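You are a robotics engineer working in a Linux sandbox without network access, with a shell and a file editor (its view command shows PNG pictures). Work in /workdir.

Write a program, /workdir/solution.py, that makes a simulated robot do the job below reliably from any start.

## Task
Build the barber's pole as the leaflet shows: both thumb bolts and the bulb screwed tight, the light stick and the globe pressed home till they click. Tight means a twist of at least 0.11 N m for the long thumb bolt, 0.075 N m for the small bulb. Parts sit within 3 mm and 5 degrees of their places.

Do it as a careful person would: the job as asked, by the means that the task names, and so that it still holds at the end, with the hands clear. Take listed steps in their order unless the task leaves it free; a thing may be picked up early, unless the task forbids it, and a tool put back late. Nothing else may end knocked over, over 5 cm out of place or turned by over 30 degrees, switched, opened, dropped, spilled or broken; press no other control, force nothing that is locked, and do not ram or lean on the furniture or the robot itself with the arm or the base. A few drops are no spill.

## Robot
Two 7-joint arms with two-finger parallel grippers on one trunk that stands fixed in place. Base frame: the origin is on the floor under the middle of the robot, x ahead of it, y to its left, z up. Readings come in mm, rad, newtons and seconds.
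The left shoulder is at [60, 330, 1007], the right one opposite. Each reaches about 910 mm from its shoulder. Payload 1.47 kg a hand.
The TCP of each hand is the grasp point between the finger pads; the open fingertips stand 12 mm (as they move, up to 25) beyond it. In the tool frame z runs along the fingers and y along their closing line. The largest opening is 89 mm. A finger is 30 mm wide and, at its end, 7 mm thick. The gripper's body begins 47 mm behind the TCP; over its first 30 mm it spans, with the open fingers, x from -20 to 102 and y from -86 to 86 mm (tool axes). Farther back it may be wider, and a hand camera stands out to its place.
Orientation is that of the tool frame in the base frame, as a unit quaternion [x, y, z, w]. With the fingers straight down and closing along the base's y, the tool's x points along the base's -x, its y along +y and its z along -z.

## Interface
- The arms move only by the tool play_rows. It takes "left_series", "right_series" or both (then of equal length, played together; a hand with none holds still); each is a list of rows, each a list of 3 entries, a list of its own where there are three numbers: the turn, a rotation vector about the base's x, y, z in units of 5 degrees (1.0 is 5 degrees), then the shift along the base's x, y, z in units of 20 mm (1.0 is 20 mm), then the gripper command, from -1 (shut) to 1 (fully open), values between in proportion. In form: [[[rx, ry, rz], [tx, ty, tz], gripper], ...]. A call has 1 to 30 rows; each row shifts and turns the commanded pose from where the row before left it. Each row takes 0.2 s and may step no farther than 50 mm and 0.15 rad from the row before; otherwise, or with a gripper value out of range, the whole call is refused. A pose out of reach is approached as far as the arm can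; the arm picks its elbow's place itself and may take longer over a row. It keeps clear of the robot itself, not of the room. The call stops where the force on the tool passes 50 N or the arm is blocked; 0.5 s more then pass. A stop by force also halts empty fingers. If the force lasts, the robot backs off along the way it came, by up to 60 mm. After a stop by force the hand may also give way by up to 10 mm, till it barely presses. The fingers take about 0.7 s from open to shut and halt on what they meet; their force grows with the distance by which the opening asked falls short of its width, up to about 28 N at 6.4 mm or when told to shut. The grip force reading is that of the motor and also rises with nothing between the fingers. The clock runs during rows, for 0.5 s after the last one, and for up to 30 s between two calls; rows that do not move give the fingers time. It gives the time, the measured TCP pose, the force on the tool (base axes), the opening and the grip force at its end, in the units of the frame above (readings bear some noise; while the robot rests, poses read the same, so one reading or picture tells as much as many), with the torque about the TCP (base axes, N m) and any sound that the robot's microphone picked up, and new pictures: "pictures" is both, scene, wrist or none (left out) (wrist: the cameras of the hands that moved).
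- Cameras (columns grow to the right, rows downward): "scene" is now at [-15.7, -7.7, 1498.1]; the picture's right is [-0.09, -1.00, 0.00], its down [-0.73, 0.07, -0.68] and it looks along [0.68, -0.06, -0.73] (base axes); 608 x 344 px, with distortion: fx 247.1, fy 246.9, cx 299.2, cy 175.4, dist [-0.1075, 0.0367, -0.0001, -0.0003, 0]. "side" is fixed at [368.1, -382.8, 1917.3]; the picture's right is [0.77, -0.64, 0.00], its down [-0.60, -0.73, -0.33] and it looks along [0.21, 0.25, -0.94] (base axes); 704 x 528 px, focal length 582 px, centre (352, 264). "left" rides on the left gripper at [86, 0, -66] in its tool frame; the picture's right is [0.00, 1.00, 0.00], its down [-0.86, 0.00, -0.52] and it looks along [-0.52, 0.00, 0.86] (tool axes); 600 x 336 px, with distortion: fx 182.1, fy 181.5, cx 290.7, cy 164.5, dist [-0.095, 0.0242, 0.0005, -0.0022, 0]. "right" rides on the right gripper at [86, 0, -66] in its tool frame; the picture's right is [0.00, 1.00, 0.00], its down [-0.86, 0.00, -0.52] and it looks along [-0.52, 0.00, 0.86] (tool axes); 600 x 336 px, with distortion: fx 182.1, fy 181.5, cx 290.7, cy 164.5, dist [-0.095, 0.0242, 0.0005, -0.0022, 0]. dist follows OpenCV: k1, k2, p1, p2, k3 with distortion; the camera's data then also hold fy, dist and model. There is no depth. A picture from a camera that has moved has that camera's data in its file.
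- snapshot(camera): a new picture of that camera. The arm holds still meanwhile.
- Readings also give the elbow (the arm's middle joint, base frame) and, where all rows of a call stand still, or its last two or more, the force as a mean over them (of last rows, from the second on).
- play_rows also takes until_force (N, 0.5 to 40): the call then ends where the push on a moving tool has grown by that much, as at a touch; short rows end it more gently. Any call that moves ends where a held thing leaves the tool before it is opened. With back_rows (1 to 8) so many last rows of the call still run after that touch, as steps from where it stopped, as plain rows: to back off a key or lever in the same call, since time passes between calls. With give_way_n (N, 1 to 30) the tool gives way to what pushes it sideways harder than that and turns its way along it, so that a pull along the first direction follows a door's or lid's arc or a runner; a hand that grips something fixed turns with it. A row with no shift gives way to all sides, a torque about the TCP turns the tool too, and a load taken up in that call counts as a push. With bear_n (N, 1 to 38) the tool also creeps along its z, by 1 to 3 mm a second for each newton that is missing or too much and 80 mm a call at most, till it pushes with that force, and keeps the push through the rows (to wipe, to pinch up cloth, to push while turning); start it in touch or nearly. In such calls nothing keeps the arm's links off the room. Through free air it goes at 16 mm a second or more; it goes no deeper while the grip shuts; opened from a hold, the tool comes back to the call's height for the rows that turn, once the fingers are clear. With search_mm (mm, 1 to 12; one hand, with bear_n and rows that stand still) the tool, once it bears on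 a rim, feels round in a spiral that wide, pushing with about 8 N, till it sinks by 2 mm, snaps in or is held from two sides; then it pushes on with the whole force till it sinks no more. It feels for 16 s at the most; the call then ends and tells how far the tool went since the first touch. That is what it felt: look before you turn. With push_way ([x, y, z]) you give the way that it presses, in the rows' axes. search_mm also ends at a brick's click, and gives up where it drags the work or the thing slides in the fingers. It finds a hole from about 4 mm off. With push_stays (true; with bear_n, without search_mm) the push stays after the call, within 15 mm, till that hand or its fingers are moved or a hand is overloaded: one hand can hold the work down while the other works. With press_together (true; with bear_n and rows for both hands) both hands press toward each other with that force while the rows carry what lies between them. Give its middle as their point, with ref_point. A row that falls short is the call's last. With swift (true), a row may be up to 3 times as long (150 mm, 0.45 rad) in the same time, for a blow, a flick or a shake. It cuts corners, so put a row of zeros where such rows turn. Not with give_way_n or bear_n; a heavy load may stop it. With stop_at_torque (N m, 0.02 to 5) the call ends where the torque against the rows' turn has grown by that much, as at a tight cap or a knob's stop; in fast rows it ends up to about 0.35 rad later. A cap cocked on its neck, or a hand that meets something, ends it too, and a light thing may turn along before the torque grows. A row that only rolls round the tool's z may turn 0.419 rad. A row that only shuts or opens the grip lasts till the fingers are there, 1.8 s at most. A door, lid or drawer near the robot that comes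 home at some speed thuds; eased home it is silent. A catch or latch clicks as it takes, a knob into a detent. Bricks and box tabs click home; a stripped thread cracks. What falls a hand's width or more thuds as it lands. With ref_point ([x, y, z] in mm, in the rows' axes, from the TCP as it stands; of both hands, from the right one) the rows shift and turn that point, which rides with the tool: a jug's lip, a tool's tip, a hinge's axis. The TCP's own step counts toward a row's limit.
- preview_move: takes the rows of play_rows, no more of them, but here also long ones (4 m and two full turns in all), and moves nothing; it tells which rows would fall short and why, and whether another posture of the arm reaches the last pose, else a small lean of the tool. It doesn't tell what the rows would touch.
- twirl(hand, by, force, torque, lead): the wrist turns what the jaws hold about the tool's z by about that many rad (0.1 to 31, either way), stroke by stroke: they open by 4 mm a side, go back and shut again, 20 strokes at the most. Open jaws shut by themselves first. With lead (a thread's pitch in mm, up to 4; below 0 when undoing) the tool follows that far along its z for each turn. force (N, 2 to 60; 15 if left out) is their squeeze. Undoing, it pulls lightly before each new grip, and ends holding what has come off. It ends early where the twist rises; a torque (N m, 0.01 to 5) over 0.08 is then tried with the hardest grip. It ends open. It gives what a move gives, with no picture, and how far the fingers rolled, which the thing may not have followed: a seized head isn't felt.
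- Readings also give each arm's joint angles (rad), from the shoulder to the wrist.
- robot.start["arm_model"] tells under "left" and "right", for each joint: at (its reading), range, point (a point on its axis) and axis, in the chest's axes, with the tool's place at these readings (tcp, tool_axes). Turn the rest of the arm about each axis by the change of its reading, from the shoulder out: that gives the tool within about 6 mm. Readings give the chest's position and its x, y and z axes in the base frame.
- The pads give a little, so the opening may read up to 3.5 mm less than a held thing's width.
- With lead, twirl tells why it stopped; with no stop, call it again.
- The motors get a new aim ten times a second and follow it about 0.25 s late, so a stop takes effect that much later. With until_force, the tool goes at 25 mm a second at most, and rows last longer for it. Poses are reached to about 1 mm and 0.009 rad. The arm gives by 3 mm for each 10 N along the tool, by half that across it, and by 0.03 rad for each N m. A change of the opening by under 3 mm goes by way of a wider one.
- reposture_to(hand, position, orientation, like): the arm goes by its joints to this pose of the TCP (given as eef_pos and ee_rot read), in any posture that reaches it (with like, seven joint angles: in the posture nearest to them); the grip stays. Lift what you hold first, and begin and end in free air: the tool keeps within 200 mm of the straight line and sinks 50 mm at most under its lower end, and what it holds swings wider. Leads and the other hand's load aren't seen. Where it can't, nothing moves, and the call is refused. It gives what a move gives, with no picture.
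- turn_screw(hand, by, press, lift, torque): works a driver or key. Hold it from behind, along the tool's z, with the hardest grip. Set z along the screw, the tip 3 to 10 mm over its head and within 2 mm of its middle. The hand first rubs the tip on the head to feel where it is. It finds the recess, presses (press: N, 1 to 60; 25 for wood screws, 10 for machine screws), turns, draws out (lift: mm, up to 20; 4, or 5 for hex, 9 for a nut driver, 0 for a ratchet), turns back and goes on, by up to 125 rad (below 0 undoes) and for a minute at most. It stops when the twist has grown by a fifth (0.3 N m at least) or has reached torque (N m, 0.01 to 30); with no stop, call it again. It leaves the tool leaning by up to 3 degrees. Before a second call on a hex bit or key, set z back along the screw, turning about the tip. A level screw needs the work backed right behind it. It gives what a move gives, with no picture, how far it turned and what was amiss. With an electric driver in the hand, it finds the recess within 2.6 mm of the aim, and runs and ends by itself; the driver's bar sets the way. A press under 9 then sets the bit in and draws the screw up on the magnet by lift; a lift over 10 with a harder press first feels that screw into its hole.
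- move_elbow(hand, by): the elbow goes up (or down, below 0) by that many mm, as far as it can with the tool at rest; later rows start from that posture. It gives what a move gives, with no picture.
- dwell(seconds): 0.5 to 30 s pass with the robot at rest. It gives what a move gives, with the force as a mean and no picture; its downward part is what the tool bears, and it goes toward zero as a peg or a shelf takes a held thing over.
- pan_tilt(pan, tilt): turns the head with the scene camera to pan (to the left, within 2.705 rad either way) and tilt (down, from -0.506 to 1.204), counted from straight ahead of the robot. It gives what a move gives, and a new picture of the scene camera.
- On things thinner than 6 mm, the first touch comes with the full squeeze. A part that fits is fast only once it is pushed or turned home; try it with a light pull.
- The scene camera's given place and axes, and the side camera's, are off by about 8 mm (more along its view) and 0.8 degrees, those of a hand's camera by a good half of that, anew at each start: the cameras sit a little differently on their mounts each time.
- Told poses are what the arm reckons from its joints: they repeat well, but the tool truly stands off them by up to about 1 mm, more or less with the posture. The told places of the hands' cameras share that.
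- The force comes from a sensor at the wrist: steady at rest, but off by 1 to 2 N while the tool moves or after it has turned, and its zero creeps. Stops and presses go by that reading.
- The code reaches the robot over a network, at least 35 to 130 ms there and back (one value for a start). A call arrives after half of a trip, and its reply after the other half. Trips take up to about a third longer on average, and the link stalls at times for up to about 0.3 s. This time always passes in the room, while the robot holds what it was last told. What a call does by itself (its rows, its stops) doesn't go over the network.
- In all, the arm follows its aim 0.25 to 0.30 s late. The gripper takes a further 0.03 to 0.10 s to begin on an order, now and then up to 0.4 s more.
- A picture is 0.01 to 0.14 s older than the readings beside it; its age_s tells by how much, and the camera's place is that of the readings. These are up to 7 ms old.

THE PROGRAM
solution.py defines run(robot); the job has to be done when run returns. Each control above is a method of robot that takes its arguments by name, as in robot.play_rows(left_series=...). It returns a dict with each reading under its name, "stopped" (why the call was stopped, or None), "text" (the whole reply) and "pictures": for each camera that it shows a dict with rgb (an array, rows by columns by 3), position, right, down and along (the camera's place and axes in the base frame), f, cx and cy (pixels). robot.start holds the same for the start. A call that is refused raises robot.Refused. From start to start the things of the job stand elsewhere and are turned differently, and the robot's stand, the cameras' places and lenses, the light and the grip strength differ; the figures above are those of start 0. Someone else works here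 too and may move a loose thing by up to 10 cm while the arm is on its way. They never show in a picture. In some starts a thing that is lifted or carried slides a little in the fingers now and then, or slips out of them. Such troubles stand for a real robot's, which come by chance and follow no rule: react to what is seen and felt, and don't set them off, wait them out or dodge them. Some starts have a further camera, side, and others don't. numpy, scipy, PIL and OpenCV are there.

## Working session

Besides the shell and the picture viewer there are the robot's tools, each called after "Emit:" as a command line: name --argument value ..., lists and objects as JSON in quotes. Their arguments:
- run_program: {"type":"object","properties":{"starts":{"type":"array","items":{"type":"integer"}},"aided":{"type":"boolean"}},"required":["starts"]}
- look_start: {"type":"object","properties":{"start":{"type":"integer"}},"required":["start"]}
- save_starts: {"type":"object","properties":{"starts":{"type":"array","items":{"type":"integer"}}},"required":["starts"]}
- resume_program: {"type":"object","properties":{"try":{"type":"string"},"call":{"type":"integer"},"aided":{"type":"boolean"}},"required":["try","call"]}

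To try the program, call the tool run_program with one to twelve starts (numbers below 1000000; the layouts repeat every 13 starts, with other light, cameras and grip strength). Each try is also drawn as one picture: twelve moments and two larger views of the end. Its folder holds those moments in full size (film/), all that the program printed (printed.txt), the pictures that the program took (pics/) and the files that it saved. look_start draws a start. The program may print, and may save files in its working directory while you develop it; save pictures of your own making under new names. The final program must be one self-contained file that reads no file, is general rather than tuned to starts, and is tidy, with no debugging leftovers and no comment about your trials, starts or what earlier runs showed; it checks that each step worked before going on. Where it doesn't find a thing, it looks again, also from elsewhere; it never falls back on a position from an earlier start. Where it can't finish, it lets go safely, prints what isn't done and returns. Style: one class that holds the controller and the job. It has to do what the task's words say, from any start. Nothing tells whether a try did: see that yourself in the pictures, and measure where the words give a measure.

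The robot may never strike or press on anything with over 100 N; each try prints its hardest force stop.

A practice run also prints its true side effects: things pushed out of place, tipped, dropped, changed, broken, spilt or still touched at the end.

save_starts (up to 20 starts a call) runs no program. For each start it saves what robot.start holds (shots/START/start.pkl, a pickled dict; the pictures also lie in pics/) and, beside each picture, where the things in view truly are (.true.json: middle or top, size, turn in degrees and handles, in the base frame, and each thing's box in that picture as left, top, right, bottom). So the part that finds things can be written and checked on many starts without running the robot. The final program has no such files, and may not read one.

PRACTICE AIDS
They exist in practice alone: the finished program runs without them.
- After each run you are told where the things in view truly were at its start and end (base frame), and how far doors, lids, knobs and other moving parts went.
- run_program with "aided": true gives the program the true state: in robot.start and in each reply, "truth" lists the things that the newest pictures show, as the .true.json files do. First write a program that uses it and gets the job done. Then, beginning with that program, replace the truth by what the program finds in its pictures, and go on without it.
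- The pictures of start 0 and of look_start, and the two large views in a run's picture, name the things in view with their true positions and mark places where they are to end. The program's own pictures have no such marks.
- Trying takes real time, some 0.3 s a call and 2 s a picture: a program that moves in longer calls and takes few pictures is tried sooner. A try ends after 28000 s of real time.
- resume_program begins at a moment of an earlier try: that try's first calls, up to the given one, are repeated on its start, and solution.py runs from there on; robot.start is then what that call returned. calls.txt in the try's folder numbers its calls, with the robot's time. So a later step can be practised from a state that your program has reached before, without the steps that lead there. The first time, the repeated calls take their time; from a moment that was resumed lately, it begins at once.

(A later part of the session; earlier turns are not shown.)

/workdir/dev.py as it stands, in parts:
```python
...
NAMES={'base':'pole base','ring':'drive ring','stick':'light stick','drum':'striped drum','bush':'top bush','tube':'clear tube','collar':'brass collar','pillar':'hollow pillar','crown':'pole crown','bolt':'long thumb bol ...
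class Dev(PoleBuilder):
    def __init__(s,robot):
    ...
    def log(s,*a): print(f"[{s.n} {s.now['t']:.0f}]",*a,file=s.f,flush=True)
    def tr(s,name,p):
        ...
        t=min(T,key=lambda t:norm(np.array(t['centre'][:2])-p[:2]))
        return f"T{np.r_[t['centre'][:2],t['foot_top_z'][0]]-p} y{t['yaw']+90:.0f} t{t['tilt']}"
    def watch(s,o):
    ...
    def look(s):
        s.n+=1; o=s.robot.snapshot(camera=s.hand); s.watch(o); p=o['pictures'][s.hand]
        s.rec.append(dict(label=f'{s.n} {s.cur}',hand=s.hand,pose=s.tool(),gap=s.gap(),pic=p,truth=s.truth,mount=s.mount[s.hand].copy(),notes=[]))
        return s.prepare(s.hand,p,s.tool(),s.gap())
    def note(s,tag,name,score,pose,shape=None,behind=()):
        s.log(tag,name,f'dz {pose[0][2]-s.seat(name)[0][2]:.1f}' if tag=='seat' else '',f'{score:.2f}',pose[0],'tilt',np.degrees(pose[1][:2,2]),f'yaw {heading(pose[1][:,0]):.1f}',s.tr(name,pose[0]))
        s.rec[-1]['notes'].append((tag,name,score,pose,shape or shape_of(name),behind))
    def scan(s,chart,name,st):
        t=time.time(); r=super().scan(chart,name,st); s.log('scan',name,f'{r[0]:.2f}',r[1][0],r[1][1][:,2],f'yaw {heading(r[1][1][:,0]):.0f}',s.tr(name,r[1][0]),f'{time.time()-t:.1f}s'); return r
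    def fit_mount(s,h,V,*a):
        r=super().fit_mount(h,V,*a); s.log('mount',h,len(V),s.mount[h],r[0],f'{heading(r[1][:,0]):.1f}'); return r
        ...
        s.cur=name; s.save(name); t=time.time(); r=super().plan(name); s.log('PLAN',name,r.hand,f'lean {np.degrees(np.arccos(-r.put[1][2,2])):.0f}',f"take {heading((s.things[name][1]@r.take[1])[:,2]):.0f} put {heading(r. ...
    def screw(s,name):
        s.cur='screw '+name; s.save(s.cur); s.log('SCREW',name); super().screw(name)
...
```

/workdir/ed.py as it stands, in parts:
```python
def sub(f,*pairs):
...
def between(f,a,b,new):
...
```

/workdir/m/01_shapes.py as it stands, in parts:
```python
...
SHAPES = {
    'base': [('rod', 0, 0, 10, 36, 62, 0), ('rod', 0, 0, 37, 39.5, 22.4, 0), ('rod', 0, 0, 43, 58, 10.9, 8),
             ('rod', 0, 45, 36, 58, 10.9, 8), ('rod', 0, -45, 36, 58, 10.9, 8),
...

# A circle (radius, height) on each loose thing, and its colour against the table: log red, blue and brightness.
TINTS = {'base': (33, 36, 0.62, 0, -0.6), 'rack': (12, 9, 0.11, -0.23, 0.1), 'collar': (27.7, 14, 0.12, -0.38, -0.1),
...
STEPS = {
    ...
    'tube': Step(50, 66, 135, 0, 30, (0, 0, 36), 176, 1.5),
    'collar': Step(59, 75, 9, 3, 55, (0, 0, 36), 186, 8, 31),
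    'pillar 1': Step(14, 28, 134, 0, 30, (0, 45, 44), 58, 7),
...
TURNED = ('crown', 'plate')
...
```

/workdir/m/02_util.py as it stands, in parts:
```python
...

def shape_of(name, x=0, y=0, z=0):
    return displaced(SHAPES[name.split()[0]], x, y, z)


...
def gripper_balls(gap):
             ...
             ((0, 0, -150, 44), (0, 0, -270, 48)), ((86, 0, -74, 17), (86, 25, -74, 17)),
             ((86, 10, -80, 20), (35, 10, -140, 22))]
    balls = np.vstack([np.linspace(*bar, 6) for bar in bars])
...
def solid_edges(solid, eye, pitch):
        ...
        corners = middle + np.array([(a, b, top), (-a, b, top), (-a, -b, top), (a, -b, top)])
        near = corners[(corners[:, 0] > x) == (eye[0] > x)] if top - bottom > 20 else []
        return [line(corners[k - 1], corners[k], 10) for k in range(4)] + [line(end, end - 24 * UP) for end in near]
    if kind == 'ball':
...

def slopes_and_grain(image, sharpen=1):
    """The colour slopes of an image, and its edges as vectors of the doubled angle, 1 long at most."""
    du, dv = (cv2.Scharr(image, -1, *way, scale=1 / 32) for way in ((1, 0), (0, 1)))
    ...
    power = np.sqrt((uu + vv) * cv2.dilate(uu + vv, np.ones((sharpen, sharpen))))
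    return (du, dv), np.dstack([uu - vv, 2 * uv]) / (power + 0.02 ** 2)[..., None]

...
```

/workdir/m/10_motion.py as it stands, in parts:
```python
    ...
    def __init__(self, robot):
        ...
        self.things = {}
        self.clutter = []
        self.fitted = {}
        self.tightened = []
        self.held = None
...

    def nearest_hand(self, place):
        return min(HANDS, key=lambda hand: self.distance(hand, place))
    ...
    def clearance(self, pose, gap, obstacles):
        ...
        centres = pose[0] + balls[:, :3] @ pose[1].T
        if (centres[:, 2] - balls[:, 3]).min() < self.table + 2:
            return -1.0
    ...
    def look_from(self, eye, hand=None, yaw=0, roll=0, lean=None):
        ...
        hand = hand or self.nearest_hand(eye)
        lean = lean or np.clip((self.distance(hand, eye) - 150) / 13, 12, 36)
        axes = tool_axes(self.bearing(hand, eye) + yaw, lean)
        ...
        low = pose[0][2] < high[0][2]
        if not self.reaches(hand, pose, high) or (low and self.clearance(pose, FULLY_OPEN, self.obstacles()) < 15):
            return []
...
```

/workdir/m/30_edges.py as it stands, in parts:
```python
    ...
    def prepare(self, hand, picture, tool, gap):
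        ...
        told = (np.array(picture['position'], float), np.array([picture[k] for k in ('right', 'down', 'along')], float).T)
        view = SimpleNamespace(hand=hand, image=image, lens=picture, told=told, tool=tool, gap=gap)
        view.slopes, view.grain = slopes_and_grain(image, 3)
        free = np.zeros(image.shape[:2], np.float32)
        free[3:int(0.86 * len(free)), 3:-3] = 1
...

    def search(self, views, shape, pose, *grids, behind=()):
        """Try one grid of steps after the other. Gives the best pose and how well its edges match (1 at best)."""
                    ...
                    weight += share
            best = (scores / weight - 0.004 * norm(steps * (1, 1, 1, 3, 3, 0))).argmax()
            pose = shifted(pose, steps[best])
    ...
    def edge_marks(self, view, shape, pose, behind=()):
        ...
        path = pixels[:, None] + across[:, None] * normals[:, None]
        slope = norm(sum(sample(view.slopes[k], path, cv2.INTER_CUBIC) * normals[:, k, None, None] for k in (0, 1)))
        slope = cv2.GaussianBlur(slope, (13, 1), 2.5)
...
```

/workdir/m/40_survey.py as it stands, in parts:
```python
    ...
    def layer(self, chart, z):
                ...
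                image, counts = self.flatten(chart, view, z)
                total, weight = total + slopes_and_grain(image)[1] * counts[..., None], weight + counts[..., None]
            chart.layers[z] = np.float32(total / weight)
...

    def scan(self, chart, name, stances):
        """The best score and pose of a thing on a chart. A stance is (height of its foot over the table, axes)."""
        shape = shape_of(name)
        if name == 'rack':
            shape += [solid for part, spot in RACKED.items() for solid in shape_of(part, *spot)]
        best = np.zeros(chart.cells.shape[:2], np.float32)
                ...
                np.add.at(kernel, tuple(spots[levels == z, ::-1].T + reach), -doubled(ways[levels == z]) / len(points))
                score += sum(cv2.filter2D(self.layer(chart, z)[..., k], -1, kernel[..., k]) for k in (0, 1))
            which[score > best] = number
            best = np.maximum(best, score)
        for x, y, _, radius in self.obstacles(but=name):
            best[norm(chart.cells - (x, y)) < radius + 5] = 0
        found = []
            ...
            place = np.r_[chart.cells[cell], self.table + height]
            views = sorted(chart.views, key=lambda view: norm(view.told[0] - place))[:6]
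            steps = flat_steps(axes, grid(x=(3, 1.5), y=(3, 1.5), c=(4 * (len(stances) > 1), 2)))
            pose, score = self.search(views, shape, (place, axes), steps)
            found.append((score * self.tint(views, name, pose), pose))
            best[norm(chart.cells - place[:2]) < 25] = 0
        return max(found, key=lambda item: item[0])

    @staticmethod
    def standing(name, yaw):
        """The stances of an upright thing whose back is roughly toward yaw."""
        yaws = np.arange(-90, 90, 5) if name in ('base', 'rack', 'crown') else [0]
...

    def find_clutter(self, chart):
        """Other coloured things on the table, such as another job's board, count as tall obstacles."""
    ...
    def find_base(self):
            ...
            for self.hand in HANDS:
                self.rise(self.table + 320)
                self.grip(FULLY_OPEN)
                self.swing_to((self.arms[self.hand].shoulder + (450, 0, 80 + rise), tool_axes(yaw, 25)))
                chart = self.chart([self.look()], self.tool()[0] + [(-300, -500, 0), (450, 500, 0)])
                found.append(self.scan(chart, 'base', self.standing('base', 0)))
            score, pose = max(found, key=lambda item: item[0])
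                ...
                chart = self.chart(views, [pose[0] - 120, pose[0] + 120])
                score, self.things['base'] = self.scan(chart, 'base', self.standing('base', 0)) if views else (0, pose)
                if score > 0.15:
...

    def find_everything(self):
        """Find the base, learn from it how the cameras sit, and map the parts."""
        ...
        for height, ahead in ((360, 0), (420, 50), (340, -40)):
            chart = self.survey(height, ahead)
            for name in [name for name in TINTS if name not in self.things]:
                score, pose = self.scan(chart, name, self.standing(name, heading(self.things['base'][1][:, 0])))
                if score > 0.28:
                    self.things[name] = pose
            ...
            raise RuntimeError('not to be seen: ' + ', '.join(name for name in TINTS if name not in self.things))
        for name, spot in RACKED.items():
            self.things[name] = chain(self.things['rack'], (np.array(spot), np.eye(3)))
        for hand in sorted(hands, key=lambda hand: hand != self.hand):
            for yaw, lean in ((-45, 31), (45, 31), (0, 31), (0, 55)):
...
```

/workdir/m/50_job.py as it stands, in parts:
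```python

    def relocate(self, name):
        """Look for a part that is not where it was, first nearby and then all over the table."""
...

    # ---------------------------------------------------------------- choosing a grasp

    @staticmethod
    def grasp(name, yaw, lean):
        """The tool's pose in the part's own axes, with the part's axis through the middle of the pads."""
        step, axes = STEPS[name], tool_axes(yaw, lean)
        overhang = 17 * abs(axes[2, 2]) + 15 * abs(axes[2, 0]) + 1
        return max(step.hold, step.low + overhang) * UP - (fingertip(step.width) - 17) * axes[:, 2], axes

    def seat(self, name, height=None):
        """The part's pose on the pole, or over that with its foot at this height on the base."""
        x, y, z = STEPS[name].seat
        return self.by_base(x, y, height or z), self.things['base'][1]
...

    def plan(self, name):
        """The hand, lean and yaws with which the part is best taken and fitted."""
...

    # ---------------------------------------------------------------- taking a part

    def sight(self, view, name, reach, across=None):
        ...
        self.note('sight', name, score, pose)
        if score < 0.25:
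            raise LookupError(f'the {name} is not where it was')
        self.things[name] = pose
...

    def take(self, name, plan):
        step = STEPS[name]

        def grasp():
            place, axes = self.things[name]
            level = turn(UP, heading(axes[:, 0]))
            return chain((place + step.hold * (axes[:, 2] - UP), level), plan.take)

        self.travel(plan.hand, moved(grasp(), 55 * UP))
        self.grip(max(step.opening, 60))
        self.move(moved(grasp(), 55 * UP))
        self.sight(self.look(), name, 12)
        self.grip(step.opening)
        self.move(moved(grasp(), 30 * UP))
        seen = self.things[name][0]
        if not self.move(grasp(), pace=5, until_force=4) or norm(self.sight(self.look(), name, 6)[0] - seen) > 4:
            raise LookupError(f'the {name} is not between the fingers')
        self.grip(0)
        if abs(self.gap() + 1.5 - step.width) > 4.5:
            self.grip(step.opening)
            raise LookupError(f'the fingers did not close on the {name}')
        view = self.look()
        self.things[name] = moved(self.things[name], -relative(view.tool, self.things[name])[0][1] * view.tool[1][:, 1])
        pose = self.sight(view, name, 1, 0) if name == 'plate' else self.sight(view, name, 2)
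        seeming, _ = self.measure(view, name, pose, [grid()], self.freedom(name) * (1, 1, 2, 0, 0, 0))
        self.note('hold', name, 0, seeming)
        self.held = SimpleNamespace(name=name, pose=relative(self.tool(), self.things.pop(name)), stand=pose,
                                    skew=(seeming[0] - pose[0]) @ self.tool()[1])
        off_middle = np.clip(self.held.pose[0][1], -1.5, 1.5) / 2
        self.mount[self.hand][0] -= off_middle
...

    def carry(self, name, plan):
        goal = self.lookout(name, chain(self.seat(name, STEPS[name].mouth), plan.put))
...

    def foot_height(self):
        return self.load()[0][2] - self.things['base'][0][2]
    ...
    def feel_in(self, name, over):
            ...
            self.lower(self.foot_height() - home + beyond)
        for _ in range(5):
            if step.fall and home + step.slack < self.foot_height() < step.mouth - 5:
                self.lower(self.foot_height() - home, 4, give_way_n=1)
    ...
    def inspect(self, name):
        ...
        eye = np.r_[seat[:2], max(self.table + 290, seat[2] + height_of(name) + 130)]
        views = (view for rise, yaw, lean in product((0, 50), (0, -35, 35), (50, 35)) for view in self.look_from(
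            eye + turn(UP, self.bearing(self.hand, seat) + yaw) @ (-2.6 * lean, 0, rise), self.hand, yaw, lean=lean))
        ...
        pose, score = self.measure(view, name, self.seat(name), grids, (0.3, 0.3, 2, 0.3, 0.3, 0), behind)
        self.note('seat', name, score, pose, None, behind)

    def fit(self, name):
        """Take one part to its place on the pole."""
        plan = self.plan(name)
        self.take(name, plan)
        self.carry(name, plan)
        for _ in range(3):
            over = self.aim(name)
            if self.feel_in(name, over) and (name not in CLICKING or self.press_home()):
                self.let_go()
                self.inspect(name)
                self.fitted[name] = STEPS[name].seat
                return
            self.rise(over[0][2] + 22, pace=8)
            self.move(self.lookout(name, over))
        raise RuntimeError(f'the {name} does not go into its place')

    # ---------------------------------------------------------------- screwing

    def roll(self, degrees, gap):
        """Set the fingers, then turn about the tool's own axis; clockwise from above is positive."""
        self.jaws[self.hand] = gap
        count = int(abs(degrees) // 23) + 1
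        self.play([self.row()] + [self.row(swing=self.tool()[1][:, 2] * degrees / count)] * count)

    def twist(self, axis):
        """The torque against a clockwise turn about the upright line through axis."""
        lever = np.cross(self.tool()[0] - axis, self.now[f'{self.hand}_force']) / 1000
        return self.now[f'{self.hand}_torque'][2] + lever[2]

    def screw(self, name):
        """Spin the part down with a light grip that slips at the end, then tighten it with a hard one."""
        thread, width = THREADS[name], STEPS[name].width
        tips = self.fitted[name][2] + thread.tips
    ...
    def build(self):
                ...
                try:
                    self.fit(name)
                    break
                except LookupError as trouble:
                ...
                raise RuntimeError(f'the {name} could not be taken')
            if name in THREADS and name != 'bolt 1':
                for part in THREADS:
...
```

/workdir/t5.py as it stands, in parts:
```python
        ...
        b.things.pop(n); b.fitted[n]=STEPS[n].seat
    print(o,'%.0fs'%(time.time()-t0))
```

View /workdir/v/a.png

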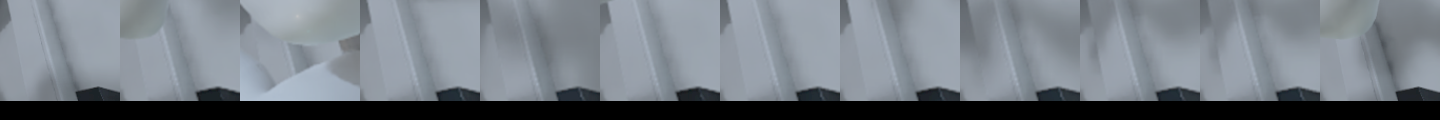

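```bash
cd /workdir && cp -r m m_023 && cat > e1.py <<'EOF'
from ed import *
sub('m/01_shapes.py',("Step(59, 75, 9, 3, 55,","Step(59, 75, 9, 3, 65,"),
("# A circle (radius","""# How a fallen part lies: the tilt of its axis, and the height of the middle of its foot.
FALLEN = {'ring': (104, 20), 'stick': (90, 7), 'drum': (90, 19), 'bush': (90, 19), 'tube': (90, 25), 'collar': (90, 29),
          'pillar': (90, 7), 'bolt': (87.7, 3), 'bulb': (80, 6), 'globe': (69, 15), 'plate': (90, 1.5)}
REVERSIBLE = ('drum', 'tube', 'collar', 'pillar')

# A circle (radius"""))
f='m/02_util.py'
sub(f,("def shape_of(name, x=0, y=0, z=0):\n    return displaced(SHAPES[name.split()[0]]","def upright(pose):\n    return pose[1][2, 2] > 0.99\n\n\ndef kind_of(name):\n    return name.split()[0]\n\n\ndef shape_of(name, x=0, y=0, z=0):\n    return displaced(SHAPES[kind_of(name)]"),
("((86, 10, -80, 20), (35, 10, -140, 22))]","((86, 10, -80, 20), (35, 10, -140, 22)), ((21, 0, -53, 7.5), (21, 25, -53, 7.5))]"),
("""        near = corners[(corners[:, 0] > x) == (eye[0] > x)] if top - bottom > 20 else []
        return [line(corners[k - 1], corners[k], 10) for k in range(4)] + [line(end, end - 24 * UP) for end in near]""",
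"""        edges = [line(corners[k - 1], corners[k], 10) for k in range(4)]
        face = corners[(corners[:, 0] > x) == (eye[0] > x)]
        feet = face - (top - bottom) * UP
        return edges + [line(*feet), *map(line, face, feet)] if top - bottom > 20 else edges"""),
("def slopes_and_grain(image, sharpen=1):\n    \"\"\"The colour slopes of an image, and its edges as vectors","def grain(image, sharpen=1):\n    \"\"\"The edges of an image as vectors"),("return (du, dv), np.dstack","return np.dstack"))
f='m/30_edges.py'
sub(f,("        view.slopes, view.grain = slopes_and_grain(image, 3)\n",""),("image=image, lens","image=image, grain=grain(image, 3), lens"),
("norm(sum(sample(view.slopes[k], path, cv2.INTER_CUBIC) * normals[:, k, None, None] for k in (0, 1)))","norm(sum(side / 2 * sample(view.image, path + side * normals[:, None], cv2.INTER_CUBIC) for side in (-1, 1)))"))
f='m/10_motion.py'
sub(f,("""    def nearest_hand(""","""    def wrist_room(self, hand, pose):
        \"\"\"How far the wrist is from over the shoulder; the less, the more the elbow sticks out behind.\"\"\"
        return self.distance(hand, pose[0] - 270 * pose[1][:, 2])

    def nearest_hand("""),
("        if not self.reaches(hand, pose, high) or (low and self.clearance(pose, FULLY_OPEN, self.obstacles()) < 15):",
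"        if (self.wrist_room(hand, pose) < 230 or not self.reaches(hand, pose, high)\n                or (low and self.clearance(pose, FULLY_OPEN, self.obstacles()) < 15)):"),
("lean = lean or np.clip((self.distance(hand, eye) - 150) / 13, 12, 36)","lean = min(lean or np.clip((self.distance(hand, eye) - 150) / 13, 12, 36), (self.distance(hand, eye) - 320) / 2.8)"),
("self.wrist_room(hand, pose) < 230 or","lean < 5 or"),
("        self.clutter = []\n","        self.clutter = []\n        self.first_chart = None\n"))
f='m/40_survey.py'
sub(f,("slopes_and_grain(image)[1]","grain(image)"),
("""    def scan(self, chart, name, stances):
        \"\"\"The best score and pose of a thing on a chart. A stance is (height of its foot over the table, axes).\"\"\"
""","""    def scan(self, chart, name, stances, before=None):
        \"\"\"Scores and poses of a thing on a chart, best first; what an earlier chart shows too doesn't count.\"\"\"
"""),("for part, spot in RACKED.items() for solid","for part, spot in RACKED.items() if part not in self.fitted for solid"),
("""                score += sum(cv2.filter2D(self.layer(chart, z)[..., k], -1, kernel[..., k]) for k in (0, 1))""",
"""                layer = self.layer(chart, z) - (self.layer(before, z) if before else 0)
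                score += sum(cv2.filter2D(layer[..., k], -1, kernel[..., k], borderType=cv2.BORDER_CONSTANT) for k in (0, 1))"""),
("""        for x, y, _, radius in self.obstacles(but=name):
            best[norm(chart.cells - (x, y)) < radius + 5] = 0""","""        for x, y, top, radius in self.obstacles(but=name):
            if not before or top > self.table + 20:
                best[norm(chart.cells - (x, y)) < radius + (-5 if before else 5)] = 0"""),
("""            views = sorted(chart.views, key=lambda view: norm(view.told[0] - place))[:6]
            steps = flat_steps(axes, grid(x=(3, 1.5), y=(3, 1.5), c=(4 * (len(stances) > 1), 2)))
            pose, score = self.search(views, shape, (place, axes), steps)
""","""            views = self.nearest_views(chart, place)
            steps = flat_steps(axes, grid(x=(3, 1.5), y=(3, 1.5), c=(3 * (len(stances) > 1), 1)))
            pose, score = self.search(views, shape, (place, axes), steps)
            if before:
                score -= max(0, self.search(self.nearest_views(before, place), shape, pose, grid())[1])
"""),("self.tint(views, name, pose), pose))","(self.tint(views, name, pose) if upright(pose) else 1), pose))"),
("""        return max(found, key=lambda item: item[0])

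""","""        return sorted(found, key=lambda item: -item[0])

    @staticmethod
    def nearest_views(chart, place):
        return sorted(chart.views, key=lambda view: norm(view.told[0] - place))[:6]

"""),("The stances of an upright thing","The stances (height of the foot, axes) of an upright thing"),
("""    def find_clutter(""","""    @staticmethod
    def lying(name):
        \"\"\"The stances of a fallen part.\"\"\"
        if kind_of(name) not in FALLEN:
            return []
        tilt, height = FALLEN[kind_of(name)]
        yaws = range(0, 180 if kind_of(name) in REVERSIBLE else 360, 3 if height_of(name) > 100 else 8)
        return [(height, turn(UP, yaw) @ turn(Y, tilt)) for yaw in yaws]

    def find_clutter("""),
("self.standing('base', 0)))","self.standing('base', 0))[0])"),("self.standing('base', 0)) if views","self.standing('base', 0))[0] if views"),("heading(self.things['base'][1][:, 0])))\n","heading(self.things['base'][1][:, 0])))[0]\n"),
("            chart = self.survey(height, ahead)\n","            chart = self.survey(height, ahead)\n            self.first_chart = self.first_chart or chart\n"),
("""                self.rise(self.table + 320)
                self.grip(FULLY_OPEN)
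                self.swing_to((self.arms[self.hand].shoulder + (450, 0, 80 + rise), tool_axes(yaw, 25)))
""","""                ahead = self.arms[self.hand].shoulder + (450, 0, 80 + rise)
                self.rise(self.table + 215)
                self.shift((ahead - self.tool()[0]) * (0.7, 0.3, 0))
                self.rise(self.table + 320)
                self.grip(FULLY_OPEN)
                self.swing_to((ahead, tool_axes(yaw, 25)))
"""))
f='m/50_job.py'
between(f,"    def relocate(","    # ---------------------------------------------------------------- choosing",'''    def examine(self, name, pose):
        """Look closely where a part may be. Gives its pose and score."""
        middle = height_of(name) / 2 * np.eye(6)[2]
        shape, pose = shape_of(name, z=-middle[2]), shifted(pose, middle)
        hand = self.nearest_hand(pose[0])
        over = np.r_[pose[0][:2], max(self.table + 240, self.headroom(pose[0], pose[0]) + 150)]
        back = np.clip((self.distance(hand, pose[0]) - 430) / 2, -60, 70)
        views = [view for x, y in ((0, -90), (back, 0), (0, 90))
                 for view in self.look_from(over - turn(UP, self.bearing(hand, over)) @ (min(x, back), y, 0), hand)]
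        turns = 0 if upright(pose) and name not in TURNED else 200 / max(height_of(name), 50)
        grids = [flat_steps(pose[1], size * grid(x=(4, 1), y=(4, 1), c=(2 * turns, turns / 2 or 1))) for size in (1, 0.2)]
        resting = self.search(views, shape, pose, *grids)
        if not upright(pose):
            grids = [size * steps for size in (1, 0.4, 0.15)
                     for steps in (grid(x=(24, 2), y=(4, 1), b=(24, 2)), grid(y=(3, 1), z=(10, 1), a=(5, 1)))]
            propped = self.search(views, shape, resting[0], *grids, inertia=0.0005)
            resting = propped if propped[1] > resting[1] + 0.06 else resting
        self.note('examine', name, resting[1], shifted(resting[0], -middle))
        return shifted(resting[0], -middle), resting[1]

    def whereabouts(self, name, last):
        """Where a missing part may be: where it last stood, then wherever the table looks changed."""
        yield last
        for height, ahead in ((360, 0), (420, 50)):
            chart = self.survey(height, ahead)
            score, rack = self.scan(chart, 'rack', self.standing('rack', heading(self.things['rack'][1][:, 0])))[0]
            if score > 0.3 and norm(rack[0] - self.things['rack'][0]) > 5:
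                self.note_rack(rack)
                if name in RACKED:
                    yield self.things.pop(name)
            found = self.scan(chart, name, self.standing(name, 0) + self.lying(name), self.first_chart)
            yield from (pose for score, pose in found[:4] if score > 0.08)

    def relocate(self, name, last):
        """Find a part that was moved or has fallen."""
        self.things.pop(name, None)
        best, least = None, 0.28
        for guess in self.whereabouts(name, last):
            pose, score = self.examine(name, guess)
            if score > least:
                best, least = pose, score
            if score > 0.38:
                break
        if best is None:
            raise RuntimeError(f'the {name} is not to be seen')
        self.things[name] = best

''')
sub('m/40_survey.py',("""        for name, spot in RACKED.items():
            self.things[name] = chain(self.things['rack'], (np.array(spot), np.eye(3)))
""","        self.note_rack(self.things['rack'])\n"),
("    def find_everything(","""    def note_rack(self, pose):
        self.things['rack'] = pose
        for name in RACKED.keys() - self.fitted.keys():
            self.things[name] = chain(pose, (np.array(RACKED[name]), np.eye(3)))

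    def find_everything("""))
for g in ('m/40_survey.py',f): sub(g,('note_rack','map_rack'))
between(f,"    def grasp(name","    def seat(",'''    def grasp(name, yaw, lean, depth):
        """The tool's pose in the part's own axes, with the part's axis this far from the fingertips."""
        step, axes = STEPS[name], tool_axes(yaw, lean)
        overhang = depth * abs(axes[2, 2]) + 15 * abs(axes[2, 0]) + 1
        return max(step.hold, step.low + overhang) * UP - (fingertip(step.width) - depth) * axes[:, 2], axes

''')
between(f,"    def plan(self","    # ---------------------------------------------------------------- taking",'''    def rate(self, name, hand, obstacles, gap, pose, *more):
        """What it costs to bring the hand to this pose with a part, or None where there is no room for it."""
        askew = abs(wrap(heading(pose[1][:, 2]) - self.bearing(hand, pose[0]))) * norm(pose[1][:2, 2])
        room = min(self.clearance(each, gap, obstacles) for each in (pose, *more)) if askew < 50 else 0
        if room < 0.5:
            return None
        high = max(self.cruise_height(), self.headroom(self.things[name][0], self.seat(name)[0]) + 35 + STEPS[name].hold)
        cost = (askew / 20) ** 2 + max(0, 14 - room) / 3 + max(0, 270 - self.wrist_room(hand, pose)) / 10
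        return SimpleNamespace(cost=cost, reached=cache(lambda: self.reaches(hand, pose, raised(pose, high))))

    def options(self, name, part, hand, lean, obstacles):
        """All ways to take the part from this pose and fit it, with this hand and lean."""
        step = STEPS[name]
        yaws = [180 * (lean < 0)] if name == 'plate' else range(0, 360, 10)
        for depth in [17] if upright(part) else [17, 13, 10, 7, 5, 3, 0]:
            grasps = {yaw: self.grasp(name, yaw, lean, depth) for yaw in yaws}
            takes = {yaw: self.rate(name, hand, obstacles, step.opening, chain(part, grasps[yaw]))
                     for yaw in yaws if upright(part) or yaw == 0}
            if any(takes.values()):
                break
        else:
            return []
        puts = {yaw: self.rate(name, hand, obstacles, step.width + 4, chain(self.seat(name, step.seat[2] + step.fall), grasp),
                               self.lookout(name, chain(self.seat(name, step.mouth), grasp))) for yaw, grasp in grasps.items()}
        far = max(self.distance(hand, part[0]), self.distance(hand, self.seat(name)[0]))
        cost = abs(lean - step.lean) / 8 + (far + self.distance(hand, part[0])) / 200 + 30 / (depth + 2)
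        return [SimpleNamespace(cost=cost + takes[take].cost + puts[put].cost, hand=hand, part=part,
                                take=grasps[take], put=grasps[put], ends=(takes[take], puts[put]))
                for take, put in product(takes, puts)
                if takes[take] and puts[put] and (name != 'crown' or (take - put) % 180 == 0)]

    def plan(self, name):
        """The best way to take and fit a part."""
        parts, obstacles = [self.things[name]], self.obstacles(but=name)
        leans = [-22, -16, -11, 60, 65] if name == 'plate' else range(10, 70, 5)
        if not upright(parts[0]):
            leans = range(30, 95, 5)
            if kind_of(name) in REVERSIBLE:
                parts.append(chain(parts[0], (height_of(name) * UP, turn(X, 180))))
        hands = [hand for hand in HANDS if self.mount[hand].any()]
        options = [option for choice in product(parts, hands, leans) for option in self.options(name, *choice, obstacles)]
        for option in sorted(options, key=lambda option: option.cost):
            if all(end.reached() for end in option.ends):
                self.things[name] = option.part
                return option
        raise RuntimeError(f'there is no way to take the {name}')

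''')
sub(f,("        if score < 0.25:\n","        if score < 0.25 and reach > 2:\n"))
sub('m/10_motion.py',("< self.table + 2:","< self.table + 1:"))
between(f,"    def take(self","        pose = self.sight(view, name, 1, 0)",'''    def take(self, name, plan):
        step, standing = STEPS[name], upright(self.things[name])

        def grasp(above=0):
            return moved(chain(self.things[name], plan.take), above * UP)

        self.travel(plan.hand, grasp(55))
        self.grip(max(step.opening, 60 * standing))
        self.move(grasp(55))
        if standing:
            self.sight(self.look(), name, 12)
        self.grip(step.opening)
        self.move(grasp(30), until_force=4)
        if not self.move(grasp(), pace=4, until_force=4):
            self.shift(0.7 * UP)
        if standing:
            self.sight(self.look(), name, 6)
        if norm(grasp()[0] - self.tool()[0]) > 5:
            raise LookupError(f'the {name} is not between the fingers')
        self.grip(0)
        if abs(self.gap() + 1.5 - step.width) > 4.5:
            self.grip(step.opening)
            raise LookupError(f'the fingers did not close on the {name}')
        view = self.look()
        place, axes = relative(view.tool, shifted(self.things[name], step.hold * np.eye(6)[2]))
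        if name != 'globe':
            axes = turn(np.cross(Y, axes[:, 2]), np.degrees(axes[1, 2])) @ axes
        self.things[name] = chain(view.tool, (place * (1, 0, 1) - step.hold * axes[:, 2], axes))
''')
between(f,"    def carry(self","    def foot_height",'''    def carry(self, goal):
        """Bring the held part over all things to this pose of the tool."""
        hanging = max(norm(self.held.pose[0]), 25) + (35 if upright(self.load()) else 70)
        high = self.headroom(self.tool()[0], goal[0]) + hanging
        self.rise(high)
        self.swing_to(raised(goal, high))
        self.move(goal)

''')
between(f,"        self.note('seat'","    # ---------------------------------------------------------------- screwing",'''        self.note('seat', name, score, pose, None, behind)
        return pose, score > 0.3 and norm(pose[0] - self.seat(name)[0]) < 4.5

    def put(self, name, plan):
        """Bring the held part to its seat and let it go."""
        self.carry(self.lookout(name, chain(self.seat(name, STEPS[name].mouth), plan.put)))
        for _ in range(3):
            over = self.aim(name)
            if self.feel_in(name, over) and (name not in CLICKING or self.press_home()):
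                return self.let_go()
            self.rise(over[0][2] + 22, pace=8)
            self.move(self.lookout(name, over))
        raise RuntimeError(f'the {name} does not go into its place')

    def fit(self, name):
        """Take one part to its place on the pole, also where it gets moved or dropped on the way."""
        for _ in range(6):
            plan = self.plan(name)
            last = self.things[name]
            try:
                self.take(name, plan)
                self.put(name, plan)
            except LookupError as trouble:
                print(trouble)
            if norm((self.tool()[0] - self.seat(name)[0])[:2]) < 35:
                last, seated = self.inspect(name)
                if seated:
                    self.things.pop(name, None)
                    self.fitted[name] = STEPS[name].seat
                    return
            self.relocate(name, last)
        raise RuntimeError(f'the {name} could not be fitted')

''')
between(f,"            for _ in range(5):\n                try:","            if name in THREADS and","            self.fit(name)\n")
sub(f,("product((0, 50), (0, -35, 35), (50, 35))","product((0, 50), (0, -35, 35), leans)"),("        views = (view for rise","        leans = (50, 35) if self.distance(self.hand, seat) > 600 else (25,)\n        views = (view for rise"))
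sub('m/30_edges.py',("*grids, behind=()):","*grids, behind=(), inertia=0.004):"),("- 0.004 * norm","- inertia * norm"))
sub('dev.py',("def scan(s,chart,name,st):\n        t=time.time(); r=super().scan(chart,name,st);","def scan(s,chart,name,*a):\n        t=time.time(); R=super().scan(chart,name,*a); r=R[0];"),("f'{time.time()-t:.1f}s'); return r\n    def fit_m","f'2nd {R[1][0]:.2f} {time.time()-t:.1f}s'); return R\n    def fit_m"),
("s.rec.append(dict(","""if WATCH:
            if not s.rec: s.robot.pan_tilt(pan=-2.1,tilt=0.7)
            q=s.robot.snapshot(camera='scene'); g=cv2.blur(q['pictures']['scene']['rgb'][185:290,225:420].astype('f4'),(5,5)); g/=g.mean(); s.g0=getattr(s,'g0',g); s.log('WATCH',round(float(abs(g-s.g0).mean()),2))
        s.rec.append(dict("""),("class Dev(","WATCH=False; DROPS=False\nclass Dev("),
("    def screw(s,name)","""    def carry(s,goal):
        n=s.held.name; s.rng=getattr(s,'rng',None) or np.random.default_rng(int(abs(s.mount['right'][0])*1e4)); s.dr=getattr(s,'dr',[])
        if DROPS and n not in s.dr and s.rng.random()<DROPS:
            s.dr.append(n); high=s.headroom(s.tool()[0],goal[0])+max(norm(s.held.pose[0]),25)+35; u=s.rng.random()*1.6
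            s.rise(s.tool()[0][2]+min(u,1)*(high-s.tool()[0][2])); w=(goal[0]-s.tool()[0])*(1,1,0)*(u>1); k=int(max(u-1,0)*norm(w)/30); w=w/(norm(w)+1e-6)*30
            rows=[s.row(w)]*k; s.jaws[s.hand]=STEPS[n].width+3; s.things[n]=s.held.stand; s.held=None; s.play(rows+[s.row(w)]*2); s.log('DROP',n,round(u,2))
            raise LookupError('d '+n)
        super().carry(goal)
    def screw(s,name)"""),
("""        return f"T{np.r_[t['centre'][:2],t['foot_top_z'][0]]-p} y{t['yaw']+90:.0f} t{t['tilt']}\"""","""        return f"T{np.r_[t['centre'][:2],t['foot_top_z'][0]]-p} y{t['yaw']+90:.0f} t{t['tilt']}" if t['tilt']<20 else f"C{t['centre']} y{t['yaw']:.0f} t{t['tilt']}\""""),
("        s.rec[-1]['notes']","        if tag=='examine': s.log('    mid',pose[0]+height_of(name)/2*pose[1][:,2],f'az {heading(pose[1][:,2]):.0f} tilt {np.degrees(np.arccos(pose[1][2,2])):.1f}')\n        s.rec[-1]['notes']"))
EOF
python e1.py; python t8.py 023 'plate|drum|bolt' 2>/dev/null| cut -c1-120; python t8.py 021 'plate' 2>/dev/null| cut -c1-120; sed -i "s/    print(o,/    print(re.sub(r' \\\\|(?!col|pla|\\\\w+( \\\\d)? NONE)[^|]*(?= \\\\|)','',o),/" t5.py; python t5.py | cut -c1-100;  cat m/*.py dev.py | sed 's/^WATCH=False/WATCH=True/' > solution.py
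```

```text
drum 7 shut [-0.5  0.3 -0. ] [0.9 0.4 0. ] aim [-0.4  0.4  0.1] [0.7 0.7 0.3] sc 0.55 0.52 skew 1.1
bolt 3 shut [ 0.6  0.4 -0.5] [1.2 0.6 0. ] aim [ 0.3 -0.2  1.1] [0.5 0.9 0.9] sc 0.49 0.45 skew 2.5
plate 1 shut [-2.4 -0.1  0. ] [0. 0. 0.] aim [-3.2 -0.3  0.5] [0. 0. 0.] sc 0.26 0.36 skew 0.5
     42:609 plate err [-3.2 -0.3  0.5] slid [ 0.2 -0.2  0.5] sc 0.36 tilt 0 [0.1 0. ]
left y in hand 0.30 0.29
right y in hand -0.32 0.43
plate 2 shut [ 1.6 -0.4 -0. ] [0.3 0.4 0. ] aim [ 0.6 -0.4 -0. ] [0.2 0.4 0.5] sc 0.37 0.43 skew 0.0
left y in hand nan nan
right y in hand -0.01 0.01
13 |col l60 -4,3 c50,3 |pla r-16 8,-22 c10,7 39s
14 |col l60 -4,0 c73,3 |pla r-16 -19,-26 c10,7 38s
15 |col l55 -3,-3 c99,3 |pla r-16 -16,-30 c10,7 35s
16 |col l55 5,-3 c58,3 |pla r-16 -11,-30 c10,7 28s
17 |col r55 -1,-1 c80,3 |pla r-11 -10,-34 c10,3 16s
18 |col l55 -36,-3 c66,3 |pla r60 0,-30 c9,7 32s
19 |col l60 1,3 c99,3 |pla r-22 -2,-22 c10,7 31s
20 |col l65 2,0 c99,2 |pla r-16 -5,-26 c10,7 36s
21 |col l60 1,3 c28,3 |pla l60 45,35 c9,7 32s
22 |col l60 41,-3 c29,3 |pla r-16 -13,-30 c10,7 32s
23 |col l60 -0,-3 c79,3 |pla r60 -44,-30 c9,7 29s
24 |col r65 -4,2 c38,2 |pla r-16 -36,-30 c10,7 25s
25 |col l65 -3,0 c83,2 |pla l60 17,32 c9,7 26s
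```

Emit:
run_program --starts '[43]' --aided true

```text
start 43: the program ran to its end; ended at 744 s after 630 calls; force stops 4, the hardest at 60 N; side effects: bp pillar1 is still touched; picture: runs/024_start43/film.png
truly, at the start (base frame, mm): drive ring middle [781.0, -158.0, 750.0], turned -112.0 degrees; striped drum middle [822.0, -266.0, 799.0], turned 97.0 degrees; top bush middle [732.0, -223.0, 748.0], turned 77.0 degrees; clear tube middle [636.0, -227.0, 815.0], turned -133.0 degrees; brass collar middle [728.0, -48.0, 749.0], turned -68.0 degrees; hollow pillar middle [285.0, -576.0, 820.0], turned -131.0 degrees; hollow pillar middle [251.0, -615.0, 820.0], turned -131.0 degrees; pole crown middle [727.0, -370.0, 759.0], turned -12.0 degrees; name plate middle [289.0, -469.0, 766.0], turned -131.0 degrees; light stick middle [202.0, -573.0, 813.0], turned -131.0 degrees; long thumb bolt middle [352.0, -497.0, 835.0], turned -131.0 degrees; long thumb bolt middle [318.0, -536.0, 835.0], turned -131.0 degrees; small bulb middle [402.0, -719.0, 761.0], turned -117.0 degrees; white globe middle [499.0, -309.0, 772.0], turned -90.0 degrees; pole parts stand middle [277.0, -534.0, 774.0], turned -131.0 degrees
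truly, at the end (base frame, mm): drive ring middle [538.0, -453.0, 793.0], turned -158.0 degrees; striped drum middle [538.0, -453.0, 847.0], turned 79.0 degrees; top bush middle [538.0, -453.0, 908.0], turned 58.0 degrees; clear tube middle [538.0, -454.0, 851.0], turned -160.0 degrees; brass collar middle [537.0, -452.0, 785.0], turned -110.0 degrees; hollow pillar middle [285.0, -576.0, 820.0], turned -131.0 degrees; hollow pillar middle [542.0, -468.0, 987.0], turned -30.0 degrees; pole crown middle [727.0, -370.0, 759.0], turned -12.0 degrees; name plate middle [289.0, -469.0, 766.0], turned -131.0 degrees; light stick middle [538.0, -453.0, 847.0], turned 2.0 degrees; long thumb bolt middle [352.0, -497.0, 835.0], turned -131.0 degrees; long thumb bolt middle [318.0, -536.0, 835.0], turned -131.0 degrees; small bulb middle [402.0, -719.0, 761.0], turned -117.0 degrees; white globe middle [499.0, -309.0, 772.0], turned -90.0 degrees; pole base middle [537.0, -453.0, 769.0], turned -135.0 degrees; pole parts stand middle [277.0, -535.0, 774.0], turned -131.0 degrees
FAILED pillar 1 RuntimeError('the pillar 1 does not go into its place')
```

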